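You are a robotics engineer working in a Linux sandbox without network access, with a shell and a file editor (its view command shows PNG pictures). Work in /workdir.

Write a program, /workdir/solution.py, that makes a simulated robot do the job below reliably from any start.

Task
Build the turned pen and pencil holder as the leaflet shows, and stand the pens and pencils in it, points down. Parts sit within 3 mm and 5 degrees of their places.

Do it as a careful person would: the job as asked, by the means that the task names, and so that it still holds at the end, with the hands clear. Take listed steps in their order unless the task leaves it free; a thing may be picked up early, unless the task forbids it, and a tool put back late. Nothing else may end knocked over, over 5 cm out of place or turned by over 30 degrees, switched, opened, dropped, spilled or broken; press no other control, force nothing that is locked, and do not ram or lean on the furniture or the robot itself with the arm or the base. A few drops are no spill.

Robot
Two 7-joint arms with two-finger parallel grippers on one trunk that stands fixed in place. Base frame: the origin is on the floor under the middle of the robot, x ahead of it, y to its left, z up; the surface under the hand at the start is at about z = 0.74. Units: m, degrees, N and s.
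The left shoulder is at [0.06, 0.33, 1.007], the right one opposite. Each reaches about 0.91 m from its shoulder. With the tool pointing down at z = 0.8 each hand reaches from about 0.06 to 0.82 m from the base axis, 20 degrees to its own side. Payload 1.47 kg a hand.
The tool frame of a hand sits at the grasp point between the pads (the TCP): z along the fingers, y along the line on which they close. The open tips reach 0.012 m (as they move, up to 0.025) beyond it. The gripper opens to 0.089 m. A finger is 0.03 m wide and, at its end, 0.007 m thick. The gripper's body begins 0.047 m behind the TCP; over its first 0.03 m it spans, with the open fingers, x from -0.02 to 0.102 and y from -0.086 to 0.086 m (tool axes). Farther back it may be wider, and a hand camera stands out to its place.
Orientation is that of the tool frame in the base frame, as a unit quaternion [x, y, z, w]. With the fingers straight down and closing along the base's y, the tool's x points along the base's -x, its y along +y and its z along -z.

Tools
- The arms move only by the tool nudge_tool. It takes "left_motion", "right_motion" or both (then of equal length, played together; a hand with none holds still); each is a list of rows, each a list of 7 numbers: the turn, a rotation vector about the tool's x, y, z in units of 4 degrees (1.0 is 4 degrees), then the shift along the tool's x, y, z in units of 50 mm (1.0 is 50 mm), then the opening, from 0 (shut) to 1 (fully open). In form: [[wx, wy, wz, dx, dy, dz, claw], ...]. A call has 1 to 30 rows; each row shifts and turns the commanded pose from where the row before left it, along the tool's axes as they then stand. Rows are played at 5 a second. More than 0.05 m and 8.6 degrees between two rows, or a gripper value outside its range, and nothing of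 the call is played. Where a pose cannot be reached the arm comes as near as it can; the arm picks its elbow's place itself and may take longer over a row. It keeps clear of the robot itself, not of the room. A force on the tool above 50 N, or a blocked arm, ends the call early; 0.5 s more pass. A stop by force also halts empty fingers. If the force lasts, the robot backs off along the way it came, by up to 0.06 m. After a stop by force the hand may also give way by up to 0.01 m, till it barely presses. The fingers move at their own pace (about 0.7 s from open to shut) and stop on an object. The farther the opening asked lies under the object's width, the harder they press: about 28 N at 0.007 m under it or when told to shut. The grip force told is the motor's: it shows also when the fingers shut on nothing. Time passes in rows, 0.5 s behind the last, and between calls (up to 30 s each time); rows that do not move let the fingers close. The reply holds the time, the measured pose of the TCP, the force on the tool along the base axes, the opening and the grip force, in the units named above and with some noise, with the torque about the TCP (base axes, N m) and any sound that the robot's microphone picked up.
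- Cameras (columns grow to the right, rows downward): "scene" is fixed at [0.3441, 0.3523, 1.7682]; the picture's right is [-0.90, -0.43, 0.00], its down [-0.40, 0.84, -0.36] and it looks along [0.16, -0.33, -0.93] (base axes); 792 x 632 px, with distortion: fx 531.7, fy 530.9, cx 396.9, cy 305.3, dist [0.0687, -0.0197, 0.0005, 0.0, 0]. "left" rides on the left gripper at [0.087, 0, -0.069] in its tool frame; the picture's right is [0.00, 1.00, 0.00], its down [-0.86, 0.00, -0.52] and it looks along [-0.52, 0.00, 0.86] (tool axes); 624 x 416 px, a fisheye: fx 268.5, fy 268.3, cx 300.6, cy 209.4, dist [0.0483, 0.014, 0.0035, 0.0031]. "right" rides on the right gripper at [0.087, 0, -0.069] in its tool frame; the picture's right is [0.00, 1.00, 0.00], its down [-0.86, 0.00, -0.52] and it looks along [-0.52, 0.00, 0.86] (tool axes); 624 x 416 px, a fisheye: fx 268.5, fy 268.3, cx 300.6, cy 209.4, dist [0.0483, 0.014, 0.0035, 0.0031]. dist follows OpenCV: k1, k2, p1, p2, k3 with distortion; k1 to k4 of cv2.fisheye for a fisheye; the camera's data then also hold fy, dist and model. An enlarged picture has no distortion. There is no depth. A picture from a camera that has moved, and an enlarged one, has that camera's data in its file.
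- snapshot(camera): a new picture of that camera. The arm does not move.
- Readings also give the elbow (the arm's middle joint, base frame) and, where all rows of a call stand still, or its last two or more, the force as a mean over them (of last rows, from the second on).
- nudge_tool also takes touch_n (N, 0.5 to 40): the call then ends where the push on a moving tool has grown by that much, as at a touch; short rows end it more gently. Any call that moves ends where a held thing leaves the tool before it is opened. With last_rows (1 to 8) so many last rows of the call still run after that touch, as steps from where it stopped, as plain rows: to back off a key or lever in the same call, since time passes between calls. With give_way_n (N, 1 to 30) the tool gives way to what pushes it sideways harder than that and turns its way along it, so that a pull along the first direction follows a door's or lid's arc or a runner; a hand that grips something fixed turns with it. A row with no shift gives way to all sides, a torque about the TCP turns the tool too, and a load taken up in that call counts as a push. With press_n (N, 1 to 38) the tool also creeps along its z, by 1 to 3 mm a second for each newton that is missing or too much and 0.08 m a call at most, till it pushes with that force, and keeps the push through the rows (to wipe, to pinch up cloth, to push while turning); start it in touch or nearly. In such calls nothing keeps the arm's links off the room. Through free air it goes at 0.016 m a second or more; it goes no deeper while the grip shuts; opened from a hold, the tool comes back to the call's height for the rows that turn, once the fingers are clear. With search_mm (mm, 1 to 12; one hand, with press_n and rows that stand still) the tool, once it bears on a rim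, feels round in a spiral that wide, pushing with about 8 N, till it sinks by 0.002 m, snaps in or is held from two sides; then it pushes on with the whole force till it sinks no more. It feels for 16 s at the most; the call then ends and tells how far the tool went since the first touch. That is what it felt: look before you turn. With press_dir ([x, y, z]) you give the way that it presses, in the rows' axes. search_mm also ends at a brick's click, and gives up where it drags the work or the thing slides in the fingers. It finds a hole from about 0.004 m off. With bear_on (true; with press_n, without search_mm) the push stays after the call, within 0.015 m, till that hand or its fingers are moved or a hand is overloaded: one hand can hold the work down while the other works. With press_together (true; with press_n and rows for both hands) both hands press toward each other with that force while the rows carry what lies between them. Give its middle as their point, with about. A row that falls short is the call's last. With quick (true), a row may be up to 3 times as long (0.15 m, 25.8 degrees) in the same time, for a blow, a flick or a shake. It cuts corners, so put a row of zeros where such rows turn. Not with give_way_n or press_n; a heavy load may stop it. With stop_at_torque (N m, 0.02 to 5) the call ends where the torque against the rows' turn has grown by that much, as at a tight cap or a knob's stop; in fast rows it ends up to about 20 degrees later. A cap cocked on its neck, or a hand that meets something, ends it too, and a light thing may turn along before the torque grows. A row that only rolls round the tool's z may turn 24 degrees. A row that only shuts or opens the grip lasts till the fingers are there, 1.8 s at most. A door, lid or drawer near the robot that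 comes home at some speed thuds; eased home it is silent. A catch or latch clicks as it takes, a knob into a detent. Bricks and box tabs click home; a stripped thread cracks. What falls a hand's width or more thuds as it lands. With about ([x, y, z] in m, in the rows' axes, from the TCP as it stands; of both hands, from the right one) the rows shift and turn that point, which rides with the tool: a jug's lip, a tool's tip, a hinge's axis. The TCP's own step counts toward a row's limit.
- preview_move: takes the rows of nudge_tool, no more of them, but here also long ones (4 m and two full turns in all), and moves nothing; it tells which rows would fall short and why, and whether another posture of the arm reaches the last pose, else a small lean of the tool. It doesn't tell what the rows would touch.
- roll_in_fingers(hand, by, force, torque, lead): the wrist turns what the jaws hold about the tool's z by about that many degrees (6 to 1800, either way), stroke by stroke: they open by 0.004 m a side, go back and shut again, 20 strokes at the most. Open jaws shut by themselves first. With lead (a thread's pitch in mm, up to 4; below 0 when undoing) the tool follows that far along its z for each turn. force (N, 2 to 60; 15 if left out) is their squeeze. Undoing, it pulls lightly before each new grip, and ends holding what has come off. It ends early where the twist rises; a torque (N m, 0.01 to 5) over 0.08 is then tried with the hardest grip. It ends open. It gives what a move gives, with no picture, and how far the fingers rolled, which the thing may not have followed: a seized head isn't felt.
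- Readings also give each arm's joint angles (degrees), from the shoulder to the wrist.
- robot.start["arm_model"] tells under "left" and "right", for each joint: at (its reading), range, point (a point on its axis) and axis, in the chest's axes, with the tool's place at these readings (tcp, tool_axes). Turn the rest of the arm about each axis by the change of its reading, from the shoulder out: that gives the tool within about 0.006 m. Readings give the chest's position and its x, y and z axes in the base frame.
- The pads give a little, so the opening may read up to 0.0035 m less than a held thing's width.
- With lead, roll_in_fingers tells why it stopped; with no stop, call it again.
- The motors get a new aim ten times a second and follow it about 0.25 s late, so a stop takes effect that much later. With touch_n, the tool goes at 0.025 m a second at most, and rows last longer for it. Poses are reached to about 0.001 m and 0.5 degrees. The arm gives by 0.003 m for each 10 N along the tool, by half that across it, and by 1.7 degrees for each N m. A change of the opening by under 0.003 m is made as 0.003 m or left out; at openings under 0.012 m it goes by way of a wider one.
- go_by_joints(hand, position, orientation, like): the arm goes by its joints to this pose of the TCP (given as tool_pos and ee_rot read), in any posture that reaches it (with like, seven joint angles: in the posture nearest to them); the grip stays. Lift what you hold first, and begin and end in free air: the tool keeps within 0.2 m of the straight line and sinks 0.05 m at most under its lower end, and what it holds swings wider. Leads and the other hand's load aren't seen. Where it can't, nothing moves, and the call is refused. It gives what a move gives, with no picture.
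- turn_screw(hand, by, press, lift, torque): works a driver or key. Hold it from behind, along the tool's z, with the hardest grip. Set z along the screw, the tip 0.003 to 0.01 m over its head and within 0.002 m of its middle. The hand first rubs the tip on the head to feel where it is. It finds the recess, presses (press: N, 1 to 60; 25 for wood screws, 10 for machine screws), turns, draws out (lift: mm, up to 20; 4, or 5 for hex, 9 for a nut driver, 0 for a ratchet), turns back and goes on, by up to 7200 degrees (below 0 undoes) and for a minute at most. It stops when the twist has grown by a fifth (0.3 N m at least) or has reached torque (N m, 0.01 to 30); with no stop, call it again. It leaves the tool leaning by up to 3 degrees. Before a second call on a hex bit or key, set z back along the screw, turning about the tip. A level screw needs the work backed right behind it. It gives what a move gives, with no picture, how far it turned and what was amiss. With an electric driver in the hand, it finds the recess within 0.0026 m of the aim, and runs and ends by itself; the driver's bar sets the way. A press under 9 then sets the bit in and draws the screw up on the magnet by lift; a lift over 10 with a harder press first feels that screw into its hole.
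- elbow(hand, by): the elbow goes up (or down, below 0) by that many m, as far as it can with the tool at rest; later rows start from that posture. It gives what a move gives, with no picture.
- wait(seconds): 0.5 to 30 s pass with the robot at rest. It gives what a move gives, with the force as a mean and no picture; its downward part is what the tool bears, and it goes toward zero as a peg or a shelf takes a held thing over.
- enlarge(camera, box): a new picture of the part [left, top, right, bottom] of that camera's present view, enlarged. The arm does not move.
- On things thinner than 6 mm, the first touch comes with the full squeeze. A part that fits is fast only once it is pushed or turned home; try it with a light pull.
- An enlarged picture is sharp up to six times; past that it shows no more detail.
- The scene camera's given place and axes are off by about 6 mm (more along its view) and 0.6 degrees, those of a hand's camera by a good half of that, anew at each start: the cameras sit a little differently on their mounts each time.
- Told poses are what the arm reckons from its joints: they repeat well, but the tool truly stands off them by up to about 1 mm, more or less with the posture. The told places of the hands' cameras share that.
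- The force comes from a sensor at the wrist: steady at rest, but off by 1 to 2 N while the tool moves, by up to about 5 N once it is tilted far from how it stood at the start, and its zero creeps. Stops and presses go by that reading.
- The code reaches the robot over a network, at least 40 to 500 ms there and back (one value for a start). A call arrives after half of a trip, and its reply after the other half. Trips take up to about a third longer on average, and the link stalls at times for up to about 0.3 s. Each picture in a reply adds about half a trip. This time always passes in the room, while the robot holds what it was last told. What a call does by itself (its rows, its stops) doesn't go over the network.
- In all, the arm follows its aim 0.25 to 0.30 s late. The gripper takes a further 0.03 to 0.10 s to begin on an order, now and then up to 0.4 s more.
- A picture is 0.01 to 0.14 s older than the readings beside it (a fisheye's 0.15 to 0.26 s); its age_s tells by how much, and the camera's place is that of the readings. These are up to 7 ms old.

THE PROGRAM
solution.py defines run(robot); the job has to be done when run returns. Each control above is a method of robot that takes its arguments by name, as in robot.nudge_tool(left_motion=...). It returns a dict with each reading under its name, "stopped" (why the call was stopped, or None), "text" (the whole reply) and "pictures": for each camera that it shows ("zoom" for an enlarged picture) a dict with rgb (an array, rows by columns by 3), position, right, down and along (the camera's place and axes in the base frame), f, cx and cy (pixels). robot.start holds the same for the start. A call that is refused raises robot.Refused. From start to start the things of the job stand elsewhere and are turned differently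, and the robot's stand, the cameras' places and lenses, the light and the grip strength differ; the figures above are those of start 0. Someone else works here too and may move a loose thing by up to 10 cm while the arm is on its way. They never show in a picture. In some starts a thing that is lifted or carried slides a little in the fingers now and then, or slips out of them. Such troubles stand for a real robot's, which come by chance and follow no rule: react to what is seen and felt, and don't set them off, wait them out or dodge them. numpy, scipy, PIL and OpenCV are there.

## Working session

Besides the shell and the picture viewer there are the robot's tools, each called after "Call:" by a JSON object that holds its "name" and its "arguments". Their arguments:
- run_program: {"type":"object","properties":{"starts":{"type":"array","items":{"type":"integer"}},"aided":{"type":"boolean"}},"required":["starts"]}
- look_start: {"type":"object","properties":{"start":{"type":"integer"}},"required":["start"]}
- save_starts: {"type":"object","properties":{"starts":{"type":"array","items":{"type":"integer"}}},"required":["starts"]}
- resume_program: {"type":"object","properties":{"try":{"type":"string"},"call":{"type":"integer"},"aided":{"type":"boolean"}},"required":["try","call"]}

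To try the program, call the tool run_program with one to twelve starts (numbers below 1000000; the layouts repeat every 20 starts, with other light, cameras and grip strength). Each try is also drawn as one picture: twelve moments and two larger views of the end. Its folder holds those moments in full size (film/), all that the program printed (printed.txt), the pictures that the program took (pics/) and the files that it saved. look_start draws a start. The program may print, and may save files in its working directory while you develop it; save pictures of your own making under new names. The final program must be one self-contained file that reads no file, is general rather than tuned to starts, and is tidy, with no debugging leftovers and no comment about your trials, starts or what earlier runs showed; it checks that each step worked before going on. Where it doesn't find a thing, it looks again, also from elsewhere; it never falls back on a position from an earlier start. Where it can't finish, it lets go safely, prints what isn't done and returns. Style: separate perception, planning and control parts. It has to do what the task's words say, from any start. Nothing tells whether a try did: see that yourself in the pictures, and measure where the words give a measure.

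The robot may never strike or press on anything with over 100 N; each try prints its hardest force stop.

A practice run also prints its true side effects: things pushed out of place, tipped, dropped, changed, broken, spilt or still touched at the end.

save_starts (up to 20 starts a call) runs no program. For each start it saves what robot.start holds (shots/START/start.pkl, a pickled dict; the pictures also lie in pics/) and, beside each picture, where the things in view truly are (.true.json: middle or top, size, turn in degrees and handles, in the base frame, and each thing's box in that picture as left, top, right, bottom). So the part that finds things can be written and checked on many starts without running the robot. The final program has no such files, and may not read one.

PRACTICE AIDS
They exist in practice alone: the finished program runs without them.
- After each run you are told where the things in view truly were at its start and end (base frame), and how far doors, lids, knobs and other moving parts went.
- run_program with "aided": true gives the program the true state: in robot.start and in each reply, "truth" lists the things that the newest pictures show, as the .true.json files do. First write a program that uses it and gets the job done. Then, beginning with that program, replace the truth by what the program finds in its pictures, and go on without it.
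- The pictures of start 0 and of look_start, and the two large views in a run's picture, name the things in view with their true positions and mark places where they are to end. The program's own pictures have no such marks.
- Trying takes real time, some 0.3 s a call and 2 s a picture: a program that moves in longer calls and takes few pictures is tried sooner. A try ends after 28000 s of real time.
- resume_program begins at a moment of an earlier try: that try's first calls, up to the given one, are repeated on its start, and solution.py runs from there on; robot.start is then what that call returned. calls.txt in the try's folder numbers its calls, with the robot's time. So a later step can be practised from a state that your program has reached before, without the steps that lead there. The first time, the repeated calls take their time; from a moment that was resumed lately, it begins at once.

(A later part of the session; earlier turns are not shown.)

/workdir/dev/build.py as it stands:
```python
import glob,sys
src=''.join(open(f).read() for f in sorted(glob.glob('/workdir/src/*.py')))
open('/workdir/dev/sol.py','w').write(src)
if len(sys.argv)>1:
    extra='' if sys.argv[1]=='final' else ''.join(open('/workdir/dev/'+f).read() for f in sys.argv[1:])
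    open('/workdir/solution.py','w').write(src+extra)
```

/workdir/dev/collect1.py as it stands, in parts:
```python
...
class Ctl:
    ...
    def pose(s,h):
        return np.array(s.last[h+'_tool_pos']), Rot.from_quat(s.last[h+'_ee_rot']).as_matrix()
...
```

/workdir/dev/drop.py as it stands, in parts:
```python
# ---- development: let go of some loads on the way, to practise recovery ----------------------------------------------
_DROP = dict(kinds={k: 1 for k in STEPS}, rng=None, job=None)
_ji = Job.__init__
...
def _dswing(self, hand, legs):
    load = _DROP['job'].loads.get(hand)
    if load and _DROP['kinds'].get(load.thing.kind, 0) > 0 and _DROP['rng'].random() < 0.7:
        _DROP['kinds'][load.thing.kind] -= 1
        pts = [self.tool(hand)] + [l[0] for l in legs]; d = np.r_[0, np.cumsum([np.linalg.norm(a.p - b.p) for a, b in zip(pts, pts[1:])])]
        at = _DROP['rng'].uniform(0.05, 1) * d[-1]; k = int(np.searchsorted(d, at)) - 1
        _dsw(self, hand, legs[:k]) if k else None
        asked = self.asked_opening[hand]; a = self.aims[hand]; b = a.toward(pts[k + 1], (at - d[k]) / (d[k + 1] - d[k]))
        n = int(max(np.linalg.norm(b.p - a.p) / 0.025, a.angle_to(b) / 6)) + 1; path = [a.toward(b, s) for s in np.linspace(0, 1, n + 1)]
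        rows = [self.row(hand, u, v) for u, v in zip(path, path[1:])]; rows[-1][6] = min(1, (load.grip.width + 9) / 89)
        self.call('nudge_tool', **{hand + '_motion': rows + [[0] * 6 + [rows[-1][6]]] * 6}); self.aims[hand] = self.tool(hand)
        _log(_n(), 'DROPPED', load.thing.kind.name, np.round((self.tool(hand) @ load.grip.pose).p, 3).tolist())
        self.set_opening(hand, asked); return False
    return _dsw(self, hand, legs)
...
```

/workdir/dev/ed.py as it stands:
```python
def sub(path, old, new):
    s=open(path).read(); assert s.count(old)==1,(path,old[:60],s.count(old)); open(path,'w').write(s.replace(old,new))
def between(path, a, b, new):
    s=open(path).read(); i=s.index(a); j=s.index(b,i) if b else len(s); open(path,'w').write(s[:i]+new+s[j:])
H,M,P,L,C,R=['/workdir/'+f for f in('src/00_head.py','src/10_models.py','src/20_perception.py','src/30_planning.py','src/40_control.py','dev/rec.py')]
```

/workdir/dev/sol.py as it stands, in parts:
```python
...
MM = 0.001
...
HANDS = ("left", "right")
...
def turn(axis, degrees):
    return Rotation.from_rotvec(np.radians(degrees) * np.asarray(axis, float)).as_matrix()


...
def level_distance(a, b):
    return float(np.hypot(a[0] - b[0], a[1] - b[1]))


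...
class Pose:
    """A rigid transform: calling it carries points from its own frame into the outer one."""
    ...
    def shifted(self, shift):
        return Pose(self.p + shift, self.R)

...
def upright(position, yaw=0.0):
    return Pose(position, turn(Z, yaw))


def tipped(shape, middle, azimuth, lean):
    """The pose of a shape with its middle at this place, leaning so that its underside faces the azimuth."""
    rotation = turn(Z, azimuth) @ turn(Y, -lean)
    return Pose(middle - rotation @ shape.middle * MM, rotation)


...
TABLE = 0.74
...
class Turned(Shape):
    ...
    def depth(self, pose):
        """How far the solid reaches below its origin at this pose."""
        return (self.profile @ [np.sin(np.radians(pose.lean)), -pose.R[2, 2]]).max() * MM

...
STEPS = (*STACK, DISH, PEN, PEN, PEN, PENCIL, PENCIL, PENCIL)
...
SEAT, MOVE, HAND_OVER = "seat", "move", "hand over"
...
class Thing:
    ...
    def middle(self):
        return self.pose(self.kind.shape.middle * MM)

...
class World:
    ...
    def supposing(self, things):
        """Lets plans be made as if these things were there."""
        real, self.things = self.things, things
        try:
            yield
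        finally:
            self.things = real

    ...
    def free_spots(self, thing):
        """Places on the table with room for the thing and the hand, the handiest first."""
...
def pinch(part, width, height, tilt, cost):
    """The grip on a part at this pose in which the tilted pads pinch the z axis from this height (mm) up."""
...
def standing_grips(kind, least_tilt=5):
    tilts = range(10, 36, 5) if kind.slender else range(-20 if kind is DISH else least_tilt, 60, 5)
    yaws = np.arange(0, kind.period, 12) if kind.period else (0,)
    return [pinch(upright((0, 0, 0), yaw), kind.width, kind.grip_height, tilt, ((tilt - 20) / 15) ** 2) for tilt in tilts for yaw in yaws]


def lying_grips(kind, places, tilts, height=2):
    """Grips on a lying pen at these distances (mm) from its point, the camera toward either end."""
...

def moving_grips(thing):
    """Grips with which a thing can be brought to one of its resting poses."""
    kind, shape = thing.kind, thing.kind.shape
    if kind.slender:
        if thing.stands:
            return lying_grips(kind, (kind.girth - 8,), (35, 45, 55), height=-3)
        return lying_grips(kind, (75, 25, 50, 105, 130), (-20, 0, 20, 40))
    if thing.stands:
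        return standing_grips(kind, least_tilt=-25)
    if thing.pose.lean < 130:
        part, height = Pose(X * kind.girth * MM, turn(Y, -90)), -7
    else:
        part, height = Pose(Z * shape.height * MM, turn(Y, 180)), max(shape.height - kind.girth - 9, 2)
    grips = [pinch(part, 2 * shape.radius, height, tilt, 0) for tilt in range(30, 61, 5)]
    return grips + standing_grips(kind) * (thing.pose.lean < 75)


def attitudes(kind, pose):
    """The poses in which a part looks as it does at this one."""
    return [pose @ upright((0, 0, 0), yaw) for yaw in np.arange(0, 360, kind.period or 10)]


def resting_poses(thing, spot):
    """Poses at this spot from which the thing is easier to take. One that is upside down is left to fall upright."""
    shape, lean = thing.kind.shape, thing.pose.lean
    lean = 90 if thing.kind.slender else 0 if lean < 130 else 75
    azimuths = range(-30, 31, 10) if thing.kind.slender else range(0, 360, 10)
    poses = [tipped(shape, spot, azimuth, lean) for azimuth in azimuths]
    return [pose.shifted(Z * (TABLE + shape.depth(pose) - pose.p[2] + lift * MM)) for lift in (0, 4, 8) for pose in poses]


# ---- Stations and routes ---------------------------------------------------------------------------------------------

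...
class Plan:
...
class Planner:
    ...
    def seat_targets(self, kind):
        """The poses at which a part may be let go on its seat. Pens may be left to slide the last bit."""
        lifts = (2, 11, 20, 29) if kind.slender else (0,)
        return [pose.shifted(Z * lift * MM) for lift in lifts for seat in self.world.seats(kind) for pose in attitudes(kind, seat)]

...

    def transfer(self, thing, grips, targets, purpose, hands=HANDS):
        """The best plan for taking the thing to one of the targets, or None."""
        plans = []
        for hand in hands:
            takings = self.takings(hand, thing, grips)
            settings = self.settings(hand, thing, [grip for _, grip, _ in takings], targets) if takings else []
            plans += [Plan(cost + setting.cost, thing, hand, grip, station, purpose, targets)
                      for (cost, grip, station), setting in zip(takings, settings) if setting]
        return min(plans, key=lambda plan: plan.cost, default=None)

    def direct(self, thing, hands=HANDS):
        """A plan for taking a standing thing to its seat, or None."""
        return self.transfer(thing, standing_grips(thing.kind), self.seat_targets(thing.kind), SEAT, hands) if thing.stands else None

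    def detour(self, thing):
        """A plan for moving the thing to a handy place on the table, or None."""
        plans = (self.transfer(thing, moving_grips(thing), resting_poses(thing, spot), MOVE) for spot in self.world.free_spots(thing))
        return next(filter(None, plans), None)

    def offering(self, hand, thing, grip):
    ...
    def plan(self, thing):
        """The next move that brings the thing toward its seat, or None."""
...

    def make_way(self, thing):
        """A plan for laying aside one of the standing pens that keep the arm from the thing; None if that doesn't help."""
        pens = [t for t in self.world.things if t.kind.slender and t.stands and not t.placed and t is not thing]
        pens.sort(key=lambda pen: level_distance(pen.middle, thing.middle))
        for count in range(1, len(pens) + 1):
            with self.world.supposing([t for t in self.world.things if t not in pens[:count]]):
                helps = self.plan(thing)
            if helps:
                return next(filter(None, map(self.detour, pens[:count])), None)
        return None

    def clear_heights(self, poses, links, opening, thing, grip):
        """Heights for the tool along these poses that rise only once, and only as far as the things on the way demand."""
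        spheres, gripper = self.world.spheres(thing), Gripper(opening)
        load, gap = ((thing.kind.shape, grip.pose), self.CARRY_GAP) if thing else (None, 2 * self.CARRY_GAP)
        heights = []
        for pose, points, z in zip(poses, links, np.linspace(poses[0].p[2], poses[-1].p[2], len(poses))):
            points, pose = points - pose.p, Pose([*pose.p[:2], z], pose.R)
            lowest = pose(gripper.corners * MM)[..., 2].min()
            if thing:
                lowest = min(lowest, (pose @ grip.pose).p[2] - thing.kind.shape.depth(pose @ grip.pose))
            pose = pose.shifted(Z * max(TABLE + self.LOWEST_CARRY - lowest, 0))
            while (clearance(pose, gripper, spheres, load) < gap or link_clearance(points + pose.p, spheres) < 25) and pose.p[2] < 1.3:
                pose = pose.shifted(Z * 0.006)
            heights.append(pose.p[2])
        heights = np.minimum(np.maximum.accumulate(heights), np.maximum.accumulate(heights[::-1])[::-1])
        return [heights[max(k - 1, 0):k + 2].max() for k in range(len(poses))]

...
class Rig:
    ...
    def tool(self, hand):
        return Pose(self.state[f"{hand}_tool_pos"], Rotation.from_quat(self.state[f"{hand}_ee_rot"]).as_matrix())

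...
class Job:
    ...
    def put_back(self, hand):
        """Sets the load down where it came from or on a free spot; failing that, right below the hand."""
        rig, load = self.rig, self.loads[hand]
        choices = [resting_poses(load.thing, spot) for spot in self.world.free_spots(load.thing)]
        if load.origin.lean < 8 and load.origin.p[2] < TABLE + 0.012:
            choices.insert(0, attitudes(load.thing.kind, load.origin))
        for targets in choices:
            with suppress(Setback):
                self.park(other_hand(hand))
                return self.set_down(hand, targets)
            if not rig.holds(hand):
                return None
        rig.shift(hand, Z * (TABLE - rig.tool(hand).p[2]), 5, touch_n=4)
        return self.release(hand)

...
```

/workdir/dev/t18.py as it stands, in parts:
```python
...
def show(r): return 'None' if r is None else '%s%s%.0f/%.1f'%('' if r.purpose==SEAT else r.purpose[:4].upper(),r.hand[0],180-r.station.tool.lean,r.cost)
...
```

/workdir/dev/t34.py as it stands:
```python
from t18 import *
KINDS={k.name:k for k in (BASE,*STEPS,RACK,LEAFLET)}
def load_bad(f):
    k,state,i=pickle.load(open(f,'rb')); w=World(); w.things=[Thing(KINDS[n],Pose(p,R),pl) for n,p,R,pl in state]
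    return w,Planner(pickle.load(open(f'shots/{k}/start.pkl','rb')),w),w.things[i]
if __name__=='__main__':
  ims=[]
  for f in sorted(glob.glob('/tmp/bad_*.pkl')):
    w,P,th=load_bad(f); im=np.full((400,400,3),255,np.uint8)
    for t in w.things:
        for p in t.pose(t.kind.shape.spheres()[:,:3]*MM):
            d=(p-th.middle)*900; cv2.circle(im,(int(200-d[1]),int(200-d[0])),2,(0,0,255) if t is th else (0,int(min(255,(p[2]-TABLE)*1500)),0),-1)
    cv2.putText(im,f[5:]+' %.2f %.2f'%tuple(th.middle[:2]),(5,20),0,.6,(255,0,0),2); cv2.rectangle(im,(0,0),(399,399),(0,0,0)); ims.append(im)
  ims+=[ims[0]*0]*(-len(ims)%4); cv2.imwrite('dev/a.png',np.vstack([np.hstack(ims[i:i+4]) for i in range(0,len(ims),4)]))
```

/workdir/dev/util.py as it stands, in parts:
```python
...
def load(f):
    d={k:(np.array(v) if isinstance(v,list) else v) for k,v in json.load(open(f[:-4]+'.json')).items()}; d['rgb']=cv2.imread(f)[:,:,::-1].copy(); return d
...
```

View /workdir/dev/a.png

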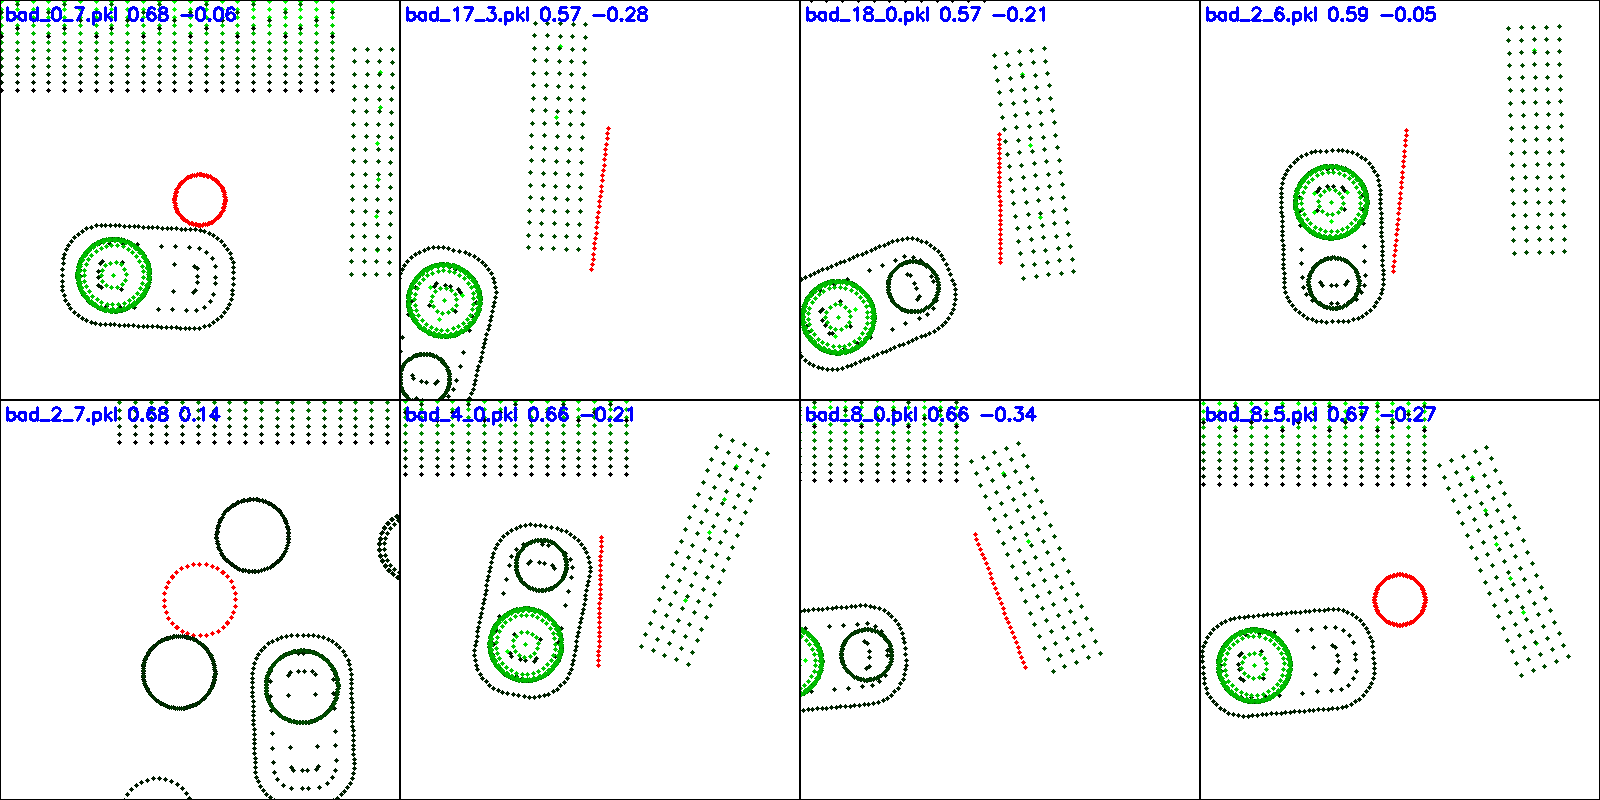

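```bash
cd /workdir/dev && python3 - <<'E'
from ed import *
between(L,'def moving_grips(thing):','def attitudes(kind','''def ways_to_move(thing):
    """Pairs of grips and of the lean at which they set the thing down so that it is easier to take, the best first.

    A part that is upside down is turned far enough to fall upright; where there is no room for that, it is only shifted."""
    kind, shape = thing.kind, thing.kind.shape
    if kind.slender and thing.stands:
        return [(lying_grips(kind, (kind.girth - 8,), (35, 45, 55), height=-3), 90)]
    if kind.slender:
        return [(lying_grips(kind, (75, 25, 50, 105, 130), (-20, 0, 20, 40)), 90)]
    if thing.stands:
        return [(standing_grips(kind, least_tilt=-25), 0)]
    if thing.pose.lean < 130:
        on_edge = Pose(X * kind.girth * MM, turn(Y, -90))
        grips = [pinch(on_edge, 2 * shape.radius, -7, tilt, 0) for tilt in range(30, 61, 5)]
        return [(grips + standing_grips(kind) * (thing.pose.lean < 75), 0)]
    inverted, height = Pose(Z * shape.height * MM, turn(Y, 180)), max(shape.height - kind.girth - 9, 2)
    return [([pinch(inverted, 2 * shape.radius, height, tilt, 0) for tilt in tilts], lean)
            for tilts, lean in [(range(30, 61, 5), 75), (range(-25, 30, 5), 180)]]


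''')
between(L,'def resting_poses(thing, spot):','# ---- Stations','''def resting_poses(kind, spot, lean):
    """Poses at this lean on the table, or just over it, at this spot."""
    azimuths = range(-30, 31, 10) if kind.slender else range(0, 360, 10)
    poses = [tipped(kind.shape, spot, azimuth, lean) for azimuth in azimuths]
    return [pose.shifted(Z * (TABLE + kind.shape.depth(pose) - pose.p[2] + lift * MM)) for lift in (0, 4, 8) for pose in poses]


''')
sub(L,'''        plans = (self.transfer(thing, moving_grips(thing), resting_poses(thing, spot), MOVE) for spot in self.world.free_spots(thing))
        return next(filter(None, plans), None)
''','''        spots = self.world.free_spots(thing)
        plans = (self.transfer(thing, grips, [resting_poses(thing.kind, spot, lean) for spot in spots], MOVE)
                 for grips, lean in ways_to_move(thing))
        return next(filter(None, plans), None)
''')
between(L,'    def transfer(self','    def direct(self','''    def transfer(self, thing, grips, choices, purpose, hands=HANDS):
        """The best plan for taking the thing to the first of these lists of targets that allows one, or None."""
        takings = {hand: self.takings(hand, thing, grips) for hand in hands}
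        for targets in choices:
            plans = []
            for hand in filter(takings.get, hands):
                settings = self.settings(hand, thing, [grip for _, grip, _ in takings[hand]], targets)
                plans += [Plan(cost + setting.cost, thing, hand, grip, station, purpose, targets)
                          for (cost, grip, station), setting in zip(takings[hand], settings) if setting]
            if plans:
                return min(plans, key=lambda plan: plan.cost)
        return None

''')
sub(L,'''        return self.transfer(thing, standing_grips(thing.kind), self.seat_targets(thing.kind), SEAT, hands) if thing.stands else None
''','''        if not thing.stands:
            return None
        return self.transfer(thing, standing_grips(thing.kind), [self.seat_targets(thing.kind)], SEAT, hands)
''')
between(L,'    def make_way(self','    def clear_heights','''    def make_way(self, thing):
        """A plan for laying aside one of the loose parts that keep the arm from the thing; None if that doesn't help."""
        others = [t for t in self.world.things if t.kind in STEPS and not t.placed and t is not thing]
        others.sort(key=lambda other: level_distance(other.middle, thing.middle) - other.middle[2])
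        for count in range(1, min(len(others), 6) + 1):
            with self.world.supposing([t for t in self.world.things if t not in others[:count]]):
                helps = self.plan(thing)
            if helps:
                return next(filter(None, map(self.detour, reversed(others[:count]))), None)
        return None

''')
sub(C,'''        choices = [resting_poses(load.thing, spot) for spot in self.world.free_spots(load.thing)]
''','''        choices = [resting_poses(load.thing.kind, spot, lean) for _, lean in ways_to_move(load.thing)
                   for spot in self.world.free_spots(load.thing)]
''')
E
cd /workdir; python3 dev/build.py; cat > dev/t35.py <<'E'
from t34 import *
for f in sorted(glob.glob('/tmp/bad_*.pkl')):
    w,P,th=load_bad(f); o=f[5:]+' '; t0=time.time()
    for _ in range(7):
        r=P.plan(th) or P.make_way(th); o+=('' if r is None or r.thing is th else r.thing.kind.name[:4]+'-')+show(r)+'>'
        if r is None or r.purpose!=MOVE: break
        t=r.thing; t.pose=P.settings(r.hand,t,[r.grip],r.targets)[0].tool@r.grip.pose
        if 60<t.pose.lean<80 and not t.kind.slender: t.pose=upright([*t.middle[:2],TABLE])
    print(o,'%.0fs'%(time.time()-t0),flush=True)
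E
python3 dev/t35.py; python3 dev/t18.py 14 5
```

```text
bad_0_7.pkl MOVEl5/0.0>MOVEl60/2.8>r20/1.1> 14s
bad_17_3.pkl None> 6s
bad_18_0.pkl None> 9s
bad_2_6.pkl None> 5s
bad_2_7.pkl MOVEl10/0.0>MOVEl60/2.6>l15/0.2> 11s
bad_4_0.pkl None> 10s
bad_8_0.pkl None> 5s
bad_8_5.pkl MOVEr10/0.1>MOVEr60/3.1>r15/1.2> 16sTraceback (most recent call last):
  File "/workdir/dev/t18.py", line 25, in <module>
    st=P.settings(r.hand,r.thing,[r.grip],r.targets)[0]; r.thing.pose=st.tool@r.grip.pose
       ~~~~~~~~~~^^^^^^^^^^^^^^^^^^^^^^^^^^^^^^^^^^^
  File "/workdir/dev/sol.py", line 1202, in settings
    rise = max(self.rise(thing, targets[0]) + 0.01, HOVER)
                                ~~~~~~~^^^
IndexError: tuple index out of range
```

```bash
cd /workdir; for d in runs/01[3-9]* runs/02*; do [ -f $d/trace.txt ] && grep -B3 -A1 "left the tool" $d/trace.txt | grep -vE "^--" | awk -v d=$(basename $d) '/left the tool/{print d, "PREV:", substr(p,1,60); getline; print "      NEXT:", substr($0,1,110)} {p=$0}'; done | head -70
```

```text
013_start1 PREV:   #105 fit red band q 0.74 n 390 moved [-0.04, 0.08, -0.03] 
      NEXT:   #106 move l 311.9mm err [9.3, 56.52, -11.34] 6.94 F [-0.5, 0.5, 0.0] NOT OK  [10, 7, 8, 127, -1, 41, -2]
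013_start1 PREV:   #171 fit drilled top q 0.63 n 282 moved [-0.01, -0.0, 0.08
      NEXT:   #172 move l 332.4mm err [-17.09, -208.96, -81.75] 17.61 F [-0.7, 0.5, 0.1] NOT OK  [20, 23, 24, 116, -19, 24
013_start1 PREV:   #344 fit pencil q 0.76 n 123 moved [0.77, -0.02, -0.15] le
      NEXT:   #346 move r 59.8mm err [0.28, -0.17, -15.43] 0.34 F [-0.1, -0.8, 1.0] NOT OK  
013_start2 PREV:   #86 fit tall maple ring q 0.63 n 393 moved [-0.18, 0.37, 0
      NEXT:   #87 move l 143.0mm err [44.28, 50.4, 5.06] 4.48 F [-0.1, 0.4, 0.1] NOT OK  [18, 14, 6, 122, -3, 28, 2]
013_start4 PREV:   #78 fit cup foot q 0.63 n 372 moved [0.48, -0.25, 0.24] le
      NEXT:   #80 move r 19.8mm err [-0.19, 0.14, -0.61] 0.39 F [0.2, 0.0, 0.1] NOT OK  
013_start4 PREV:   #320 fit pen q 0.62 n 139 moved [2.55, 0.47, -0.23] lean 0
      NEXT:   #322 move r 59.4mm err [-0.52, 0.48, -5.68] 0.21 F [0.1, 0.3, -0.2] NOT OK  
013_start5 PREV:   #135 fit grooved cup rim q 0.67 n 266 moved [0.04, 0.15, 0
      NEXT:   #136 move r 260.5mm err [190.19, -11.09, -67.85] 5.97 F [0.2, 0.0, 0.5] NOT OK  [10, 30, 8, 109, -6, 22, 0]
017_start49 PREV:   #919 move r 20.1mm err [-0.1, 0.4, -0.3] 0.5 F [-1.5, 0.8,
      NEXT:   #921 TEXT heard: thud
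018_start44 PREV:   #233 locate grooved cup rim q 0.68 n 265 moved [0.08, -0.1
      NEXT:   #234 swing l 3 legs 2.3s top 0.891 to [0.646, -0.022, 0.87] err [88.7, 59.04, -17.18] 10.16 NOT OK [29, 34, 
018_start46 PREV:   #237 locate drilled top q 0.66 n 265 moved [0.37, -0.26, -
      NEXT:   #240 swing r 10 legs 5.1s top 0.935 to [0.673, -0.022, 0.849] err [77.94, -105.97, -82.06] 57.11 NOT OK [31,
021_start54 PREV:   #48 refine cup foot q 0.63 n 371 moved [-0.04, -0.2, 0.1] 
      NEXT:   #50 move l 20.0mm err [-0.37, 0.21, 0.32] 0.17 F [0.5, -0.3, -0.4] NOT OK 
022_start61 PREV:   #347 fit_load pen q 0.66 n 123 moved [-0.35, 0.14, 0.04] l
      NEXT:   #349 TEXT heard: thud
023_start63 PREV:   #292 refine red band q 0.65 n 387 moved [0.29, 0.1, 0.21] 
      NEXT:   #294 move l 35.8mm err [-0.08, -0.6, 0.71] 0.2 F [0.6, 0.0, 0.0] NOT OK 
023_start63 PREV:   #802 refine pencil q 0.72 n 84 moved [0.4, 0.22, -0.16] le
      NEXT:   #804 move r 58.4mm err [0.63, 0.05, 0.18] 0.2 F [-0.6, -1.0, 0.4] NOT OK 
```

```bash
cd /workdir; sed -e 's/kinds={k: 1 for k in STEPS}/kinds={PEN: 3, PENCIL: 3}/' -e "s/if load and _DROP\['kinds'\]/if load and load.origin.lean < 8 and load.origin.p[2] < 0.76 and _DROP['kinds']/" -e 's/< 0.7:/< 0.9:/' dev/drop.py > dev/droppen.py; diff dev/drop.py dev/droppen.py | cut -c1-170; python3 dev/build.py rec.py droppen.py
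```

```text
3c3
< _DROP = dict(kinds={k: 1 for k in STEPS}, rng=None, job=None)
---
> _DROP = dict(kinds={PEN: 3, PENCIL: 3}, rng=None, job=None)
10c10
<     if load and _DROP['kinds'].get(load.thing.kind, 0) > 0 and _DROP['rng'].random() < 0.7:
---
>     if load and load.origin.lean < 8 and load.origin.p[2] < 0.76 and _DROP['kinds'].get(load.thing.kind, 0) > 0 and _DROP['rng'].random() < 0.9:
```

Call:
{"name": "run_program", "arguments": {"starts": [62,64,68,74], "aided": true}}

```text
start 62: the program ran to its end; ended at 1499 s after 1058 calls; force stops 0; side effects: none; picture: runs/024_start62/film.png
truly, at the start (base frame, m): desk base middle [0.548, 0.022, 0.75], turned -178.0 degrees; cup foot middle [0.804, 0.398, 0.76], turned -35.0 degrees; walnut band middle [0.73, 0.269, 0.748], turned -49.0 degrees; tall maple ring middle [0.602, 0.16, 0.757], turned 80.0 degrees; red band middle [0.444, 0.184, 0.748], turned -162.0 degrees; grooved cup rim middle [0.754, 0.078, 0.751], turned -65.0 degrees; drilled top middle [0.742, -0.101, 0.76], turned 43.0 degrees; paper clip dish middle [0.701, -0.298, 0.752], turned -172.0 degrees; turned pen middle [0.556, -0.208, 0.819], turned 91.0 degrees; green pencil middle [0.595, -0.206, 0.826], turned 91.0 degrees; turned pen middle [0.635, -0.206, 0.819], turned 91.0 degrees; green pencil middle [0.675, -0.203, 0.826], turned 91.0 degrees; turned pen middle [0.715, -0.204, 0.819], turned 91.0 degrees; green pencil middle [0.755, -0.203, 0.826], turned 91.0 degrees; drying block middle [0.656, -0.205, 0.765], turned -89.0 degrees; star knob middle [0.565, -0.415, 0.752], turned 90.0 degrees
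truly, at the end (base frame, m): desk base middle [0.548, 0.022, 0.75], turned -178.0 degrees; cup foot middle [0.586, 0.023, 0.773], turned -73.0 degrees; walnut band middle [0.586, 0.023, 0.797], turned -67.0 degrees; tall maple ring middle [0.587, 0.023, 0.817], turned 72.0 degrees; red band middle [0.586, 0.023, 0.838], turned 179.0 degrees; grooved cup rim middle [0.586, 0.023, 0.852], turned -73.0 degrees; drilled top middle [0.586, 0.024, 0.869], turned 61.0 degrees; paper clip dish middle [0.496, 0.02, 0.767], turned -144.0 degrees; turned pen middle [0.597, 0.006, 0.842], turned -83.0 degrees; green pencil middle [0.607, 0.024, 0.85], turned -170.0 degrees; turned pen middle [0.597, 0.042, 0.842], turned -108.0 degrees; green pencil middle [0.575, 0.042, 0.85], turned -77.0 degrees; turned pen middle [0.565, 0.023, 0.842], turned 84.0 degrees; green pencil middle [0.576, 0.005, 0.85], turned 103.0 degrees; star knob middle [0.565, -0.415, 0.752], turned 90.0 degrees; steel collar middle [0.565, -0.505, 0.745], turned 90.0 degrees
Setback: the pen has slipped out of the fingers.
Setback: the pen has slipped out of the fingers.
Setback: the pen has slipped out of the fingers.
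Setback: the pencil has slipped out of the fingers.
Setback: the pencil has slipped out of the fingers.
Setback: the pencil has slipped out of the fingers.
Setback: the pencil can't be found.
Setback: the pencil isn't where it was expected.
The holder is built and the pens and pencils stand in it.

start 64: the program ran to its end; ended at 2389 s after 1386 calls; force stops 0; side effects: none; picture: runs/024_start64/film.png
truly, at the start (base frame, m): desk base middle [0.649, -0.137, 0.75], turned -11.0 degrees; cup foot middle [0.384, 0.15, 0.76], turned 114.0 degrees; walnut band middle [0.658, 0.15, 0.748], turned -74.0 degrees; tall maple ring middle [0.508, 0.127, 0.757], turned 159.0 degrees; red band middle [0.589, 0.278, 0.748], turned -104.0 degrees; grooved cup rim middle [0.588, 0.0, 0.751], turned 74.0 degrees; drilled top middle [0.438, -0.056, 0.76], turned 24.0 degrees; paper clip dish middle [0.403, -0.208, 0.752], turned 41.0 degrees; turned pen middle [0.624, -0.295, 0.819], turned 69.0 degrees; green pencil middle [0.661, -0.307, 0.826], turned 69.0 degrees; turned pen middle [0.698, -0.322, 0.819], turned 69.0 degrees; green pencil middle [0.736, -0.334, 0.826], turned 69.0 degrees; turned pen middle [0.773, -0.35, 0.819], turned 69.0 degrees; green pencil middle [0.81, -0.364, 0.826], turned 69.0 degrees; star knob middle [0.515, -0.515, 0.752], turned 90.0 degrees; drying block middle [0.718, -0.329, 0.765], turned -111.0 degrees
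truly, at the end (base frame, m): desk base middle [0.649, -0.137, 0.75], turned -11.0 degrees; cup foot middle [0.612, -0.129, 0.773], turned 73.0 degrees; walnut band middle [0.612, -0.13, 0.797], turned -85.0 degrees; tall maple ring middle [0.612, -0.13, 0.817], turned 129.0 degrees; red band middle [0.611, -0.13, 0.838], turned -114.0 degrees; grooved cup rim middle [0.611, -0.13, 0.852], turned 55.0 degrees; drilled top middle [0.61, -0.13, 0.869], turned -13.0 degrees; paper clip dish middle [0.7, -0.146, 0.767], turned 19.0 degrees; turned pen middle [0.631, -0.134, 0.842], turned -30.0 degrees; green pencil middle [0.625, -0.114, 0.85], turned -50.0 degrees; turned pen middle [0.611, -0.2, 0.745], turned 71.0 degrees; green pencil middle [0.666, -0.248, 0.744], turned 92.0 degrees; turned pen middle [0.596, -0.146, 0.842], turned 96.0 degrees; green pencil middle [0.641, -0.266, 0.748], turned -136.0 degrees; star knob middle [0.515, -0.515, 0.752], turned 90.0 degrees; steel collar middle [0.515, -0.605, 0.745], turned 90.0 degrees
Setback: the pen has slipped out of the fingers.
Setback: the pen has slipped out of the fingers.
Setback: the pen has slipped out of the fingers.
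Setback: the pen can't be reached.
Setback: the pen can't be reached.
Setback: the pen can't be reached.
Setback: the pen can't be reached.
Setback: the pen can't be reached.
Setback: the pen can't be reached.
Setback: the pen can't be reached.
Setback: the pen can't be reached.
Setback: the pen can't be reached.
Setback: the pen can't be reached.
Setback: the pencil has slipped out of the fingers.
Setback: the pencil has slipped out of the fingers.
Setback: the pencil has slipped out of the fingers.
Setback: the pencil isn't where it was expected.
Setback: the pencil isn't where it was expected.
Setback: the fingers missed the pencil.
Setback: the pencil isn't where it was expected.
Setback: the pencil isn't where it was expected.
Setback: the pencil isn't where it was expected.
Setback: the pencil isn't where it was expected.
Setback: the pencil isn't where it was expected.
Setback: the pencil isn't where it was expected.
Setback: the fingers missed the pencil.
Not in place: pen, pencil, pencil.

start 68: the program ran to its end; ended at 2889 s after 2037 calls; force stops 0; side effects: none; picture: runs/024_start68/film.png
truly, at the start (base frame, m): desk base middle [0.598, -0.142, 0.75], turned -85.0 degrees; cup foot middle [0.446, -0.095, 0.76], turned 171.0 degrees; walnut band middle [0.608, 0.193, 0.748], turned 27.0 degrees; tall maple ring middle [0.489, 0.041, 0.757], turned -84.0 degrees; red band middle [0.406, 0.163, 0.748], turned -81.0 degrees; grooved cup rim middle [0.725, -0.102, 0.751], turned 11.0 degrees; drilled top middle [0.457, -0.275, 0.76], turned 135.0 degrees; paper clip dish middle [0.737, -0.236, 0.752], turned -93.0 degrees; turned pen middle [0.619, -0.418, 0.819], turned 111.0 degrees; green pencil middle [0.654,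 -0.403, 0.826], turned 111.0 degrees; turned pen middle [0.692, -0.389, 0.819], turned 111.0 degrees; green pencil middle [0.729, -0.373, 0.826], turned 111.0 degrees; turned pen middle [0.767, -0.361, 0.819], turned 111.0 degrees; green pencil middle [0.804, -0.346, 0.826], turned 111.0 degrees; star knob middle [0.515, -0.565, 0.752], turned 90.0 degrees; drying block middle [0.712, -0.381, 0.765], turned -69.0 degrees
truly, at the end (base frame, m): desk base middle [0.598, -0.142, 0.75], turned -85.0 degrees; cup foot middle [0.595, -0.104, 0.773], turned -178.0 degrees; walnut band middle [0.594, -0.103, 0.797], turned 2.0 degrees; tall maple ring middle [0.594, -0.103, 0.817], turned -99.0 degrees; red band middle [0.594, -0.104, 0.838], turned -164.0 degrees; grooved cup rim middle [0.594, -0.104, 0.852], turned 7.0 degrees; drilled top middle [0.594, -0.104, 0.869], turned 156.0 degrees; paper clip dish middle [0.602, -0.194, 0.767], turned -58.0 degrees; turned pen middle [0.597, -0.125, 0.842], turned -60.0 degrees; green pencil middle [0.592, -0.083, 0.85], turned 151.0 degrees; turned pen middle [0.79, -0.212, 0.745], turned 1.0 degrees; green pencil middle [0.577, -0.117, 0.85], turned -58.0 degrees; turned pen middle [0.575, -0.095, 0.842], turned -97.0 degrees; green pencil middle [0.613, -0.113, 0.85], turned -49.0 degrees; star knob middle [0.515, -0.565, 0.752], turned 90.0 degrees; steel collar middle [0.515, -0.655, 0.745], turned 90.0 degrees
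Setback: the red band isn't where it was expected.
Setback: the red band has slipped out of the fingers.
Setback: the red band has slipped out of the fingers.
Setback: the pen has slipped out of the fingers.
Setback: the pen has slipped out of the fingers.
Setback: the pen has slipped out of the fingers.
Setback: the pen can't be reached.
Setback: the pen isn't where it was expected.
Setback: the pen can't be found.
Setback: the pen can't be found.
Setback: the pen can't be found.
Setback: the pen can't be found.
Setback: the pen can't be found.
Setback: the pen can't be found.
Setback: the pen can't be found.
Setback: the pen can't be found.
Setback: the pen can't be found.
Setback: the pen isn't where it was expected.
Setback: the pencil has slipped out of the fingers.
Setback: the pencil has slipped out of the fingers.
Setback: the pencil can't be found.
Setback: the pencil can't be found.
Setback: the fingers met something beside the pencil.
The holder is built and the pens and pencils stand in it.

start 74: the program ran to its end; ended at 1695 s after 1241 calls; force stops 0; side effects: none; picture: runs/024_start74/film.png
truly, at the start (base frame, m): desk base middle [0.62, 0.15, 0.75], turned -90.0 degrees; cup foot middle [0.598, 0.369, 0.76], turned 178.0 degrees; walnut band middle [0.747, 0.547, 0.748], turned 36.0 degrees; tall maple ring middle [0.449, 0.174, 0.757], turned -143.0 degrees; red band middle [0.37, 0.335, 0.748], turned 98.0 degrees; grooved cup rim middle [0.727, 0.315, 0.751], turned 152.0 degrees; drilled top middle [0.764, 0.025, 0.76], turned 155.0 degrees; paper clip dish middle [0.889, -0.08, 0.752], turned 57.0 degrees; turned pen middle [0.565, -0.172, 0.819], turned 110.0 degrees; green pencil middle [0.601, -0.158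, 0.826], turned 110.0 degrees; turned pen middle [0.638, -0.144, 0.819], turned 110.0 degrees; green pencil middle [0.676, -0.129, 0.826], turned 110.0 degrees; turned pen middle [0.714, -0.117, 0.819], turned 110.0 degrees; green pencil middle [0.751, -0.103, 0.826], turned 110.0 degrees; star knob middle [0.565, -0.315, 0.752], turned 90.0 degrees
truly, at the end (base frame, m): desk base middle [0.62, 0.15, 0.75], turned -90.0 degrees; cup foot middle [0.62, 0.188, 0.773], turned 168.0 degrees; walnut band middle [0.621, 0.189, 0.797], turned 6.0 degrees; tall maple ring middle [0.62, 0.188, 0.817], turned -152.0 degrees; red band middle [0.62, 0.187, 0.838], turned 78.0 degrees; grooved cup rim middle [0.62, 0.187, 0.852], turned 142.0 degrees; drilled top middle [0.62, 0.187, 0.869], turned 152.0 degrees; paper clip dish middle [0.621, 0.098, 0.767], turned 57.0 degrees; turned pen middle [0.621, 0.166, 0.842], turned 171.0 degrees; green pencil middle [0.602, 0.176, 0.85], turned -99.0 degrees; turned pen middle [0.638, 0.198, 0.842], turned 88.0 degrees; green pencil middle [0.619, 0.209, 0.85], turned 135.0 degrees; turned pen middle [0.601, 0.197, 0.842], turned 100.0 degrees; green pencil middle [0.639, 0.177, 0.85], turned -131.0 degrees; steel collar middle [0.565, -0.405, 0.745], turned 90.0 degrees; star knob middle [0.565, -0.315, 0.752], turned 90.0 degrees
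Setback: the pen has slipped out of the fingers.
Setback: the right hand was held up on its way.
Setback: the pen has slipped out of the fingers.
Setback: the pen has slipped out of the fingers.
Setback: the pen has slipped out of the fingers.
Setback: the pen has slipped out of the fingers.
Setback: the pencil has slipped out of the fingers.
Setback: the pencil has slipped out of the fingers.
Setback: the fingers met something beside the pencil.
The holder is built and the pens and pencils stand in it.
```

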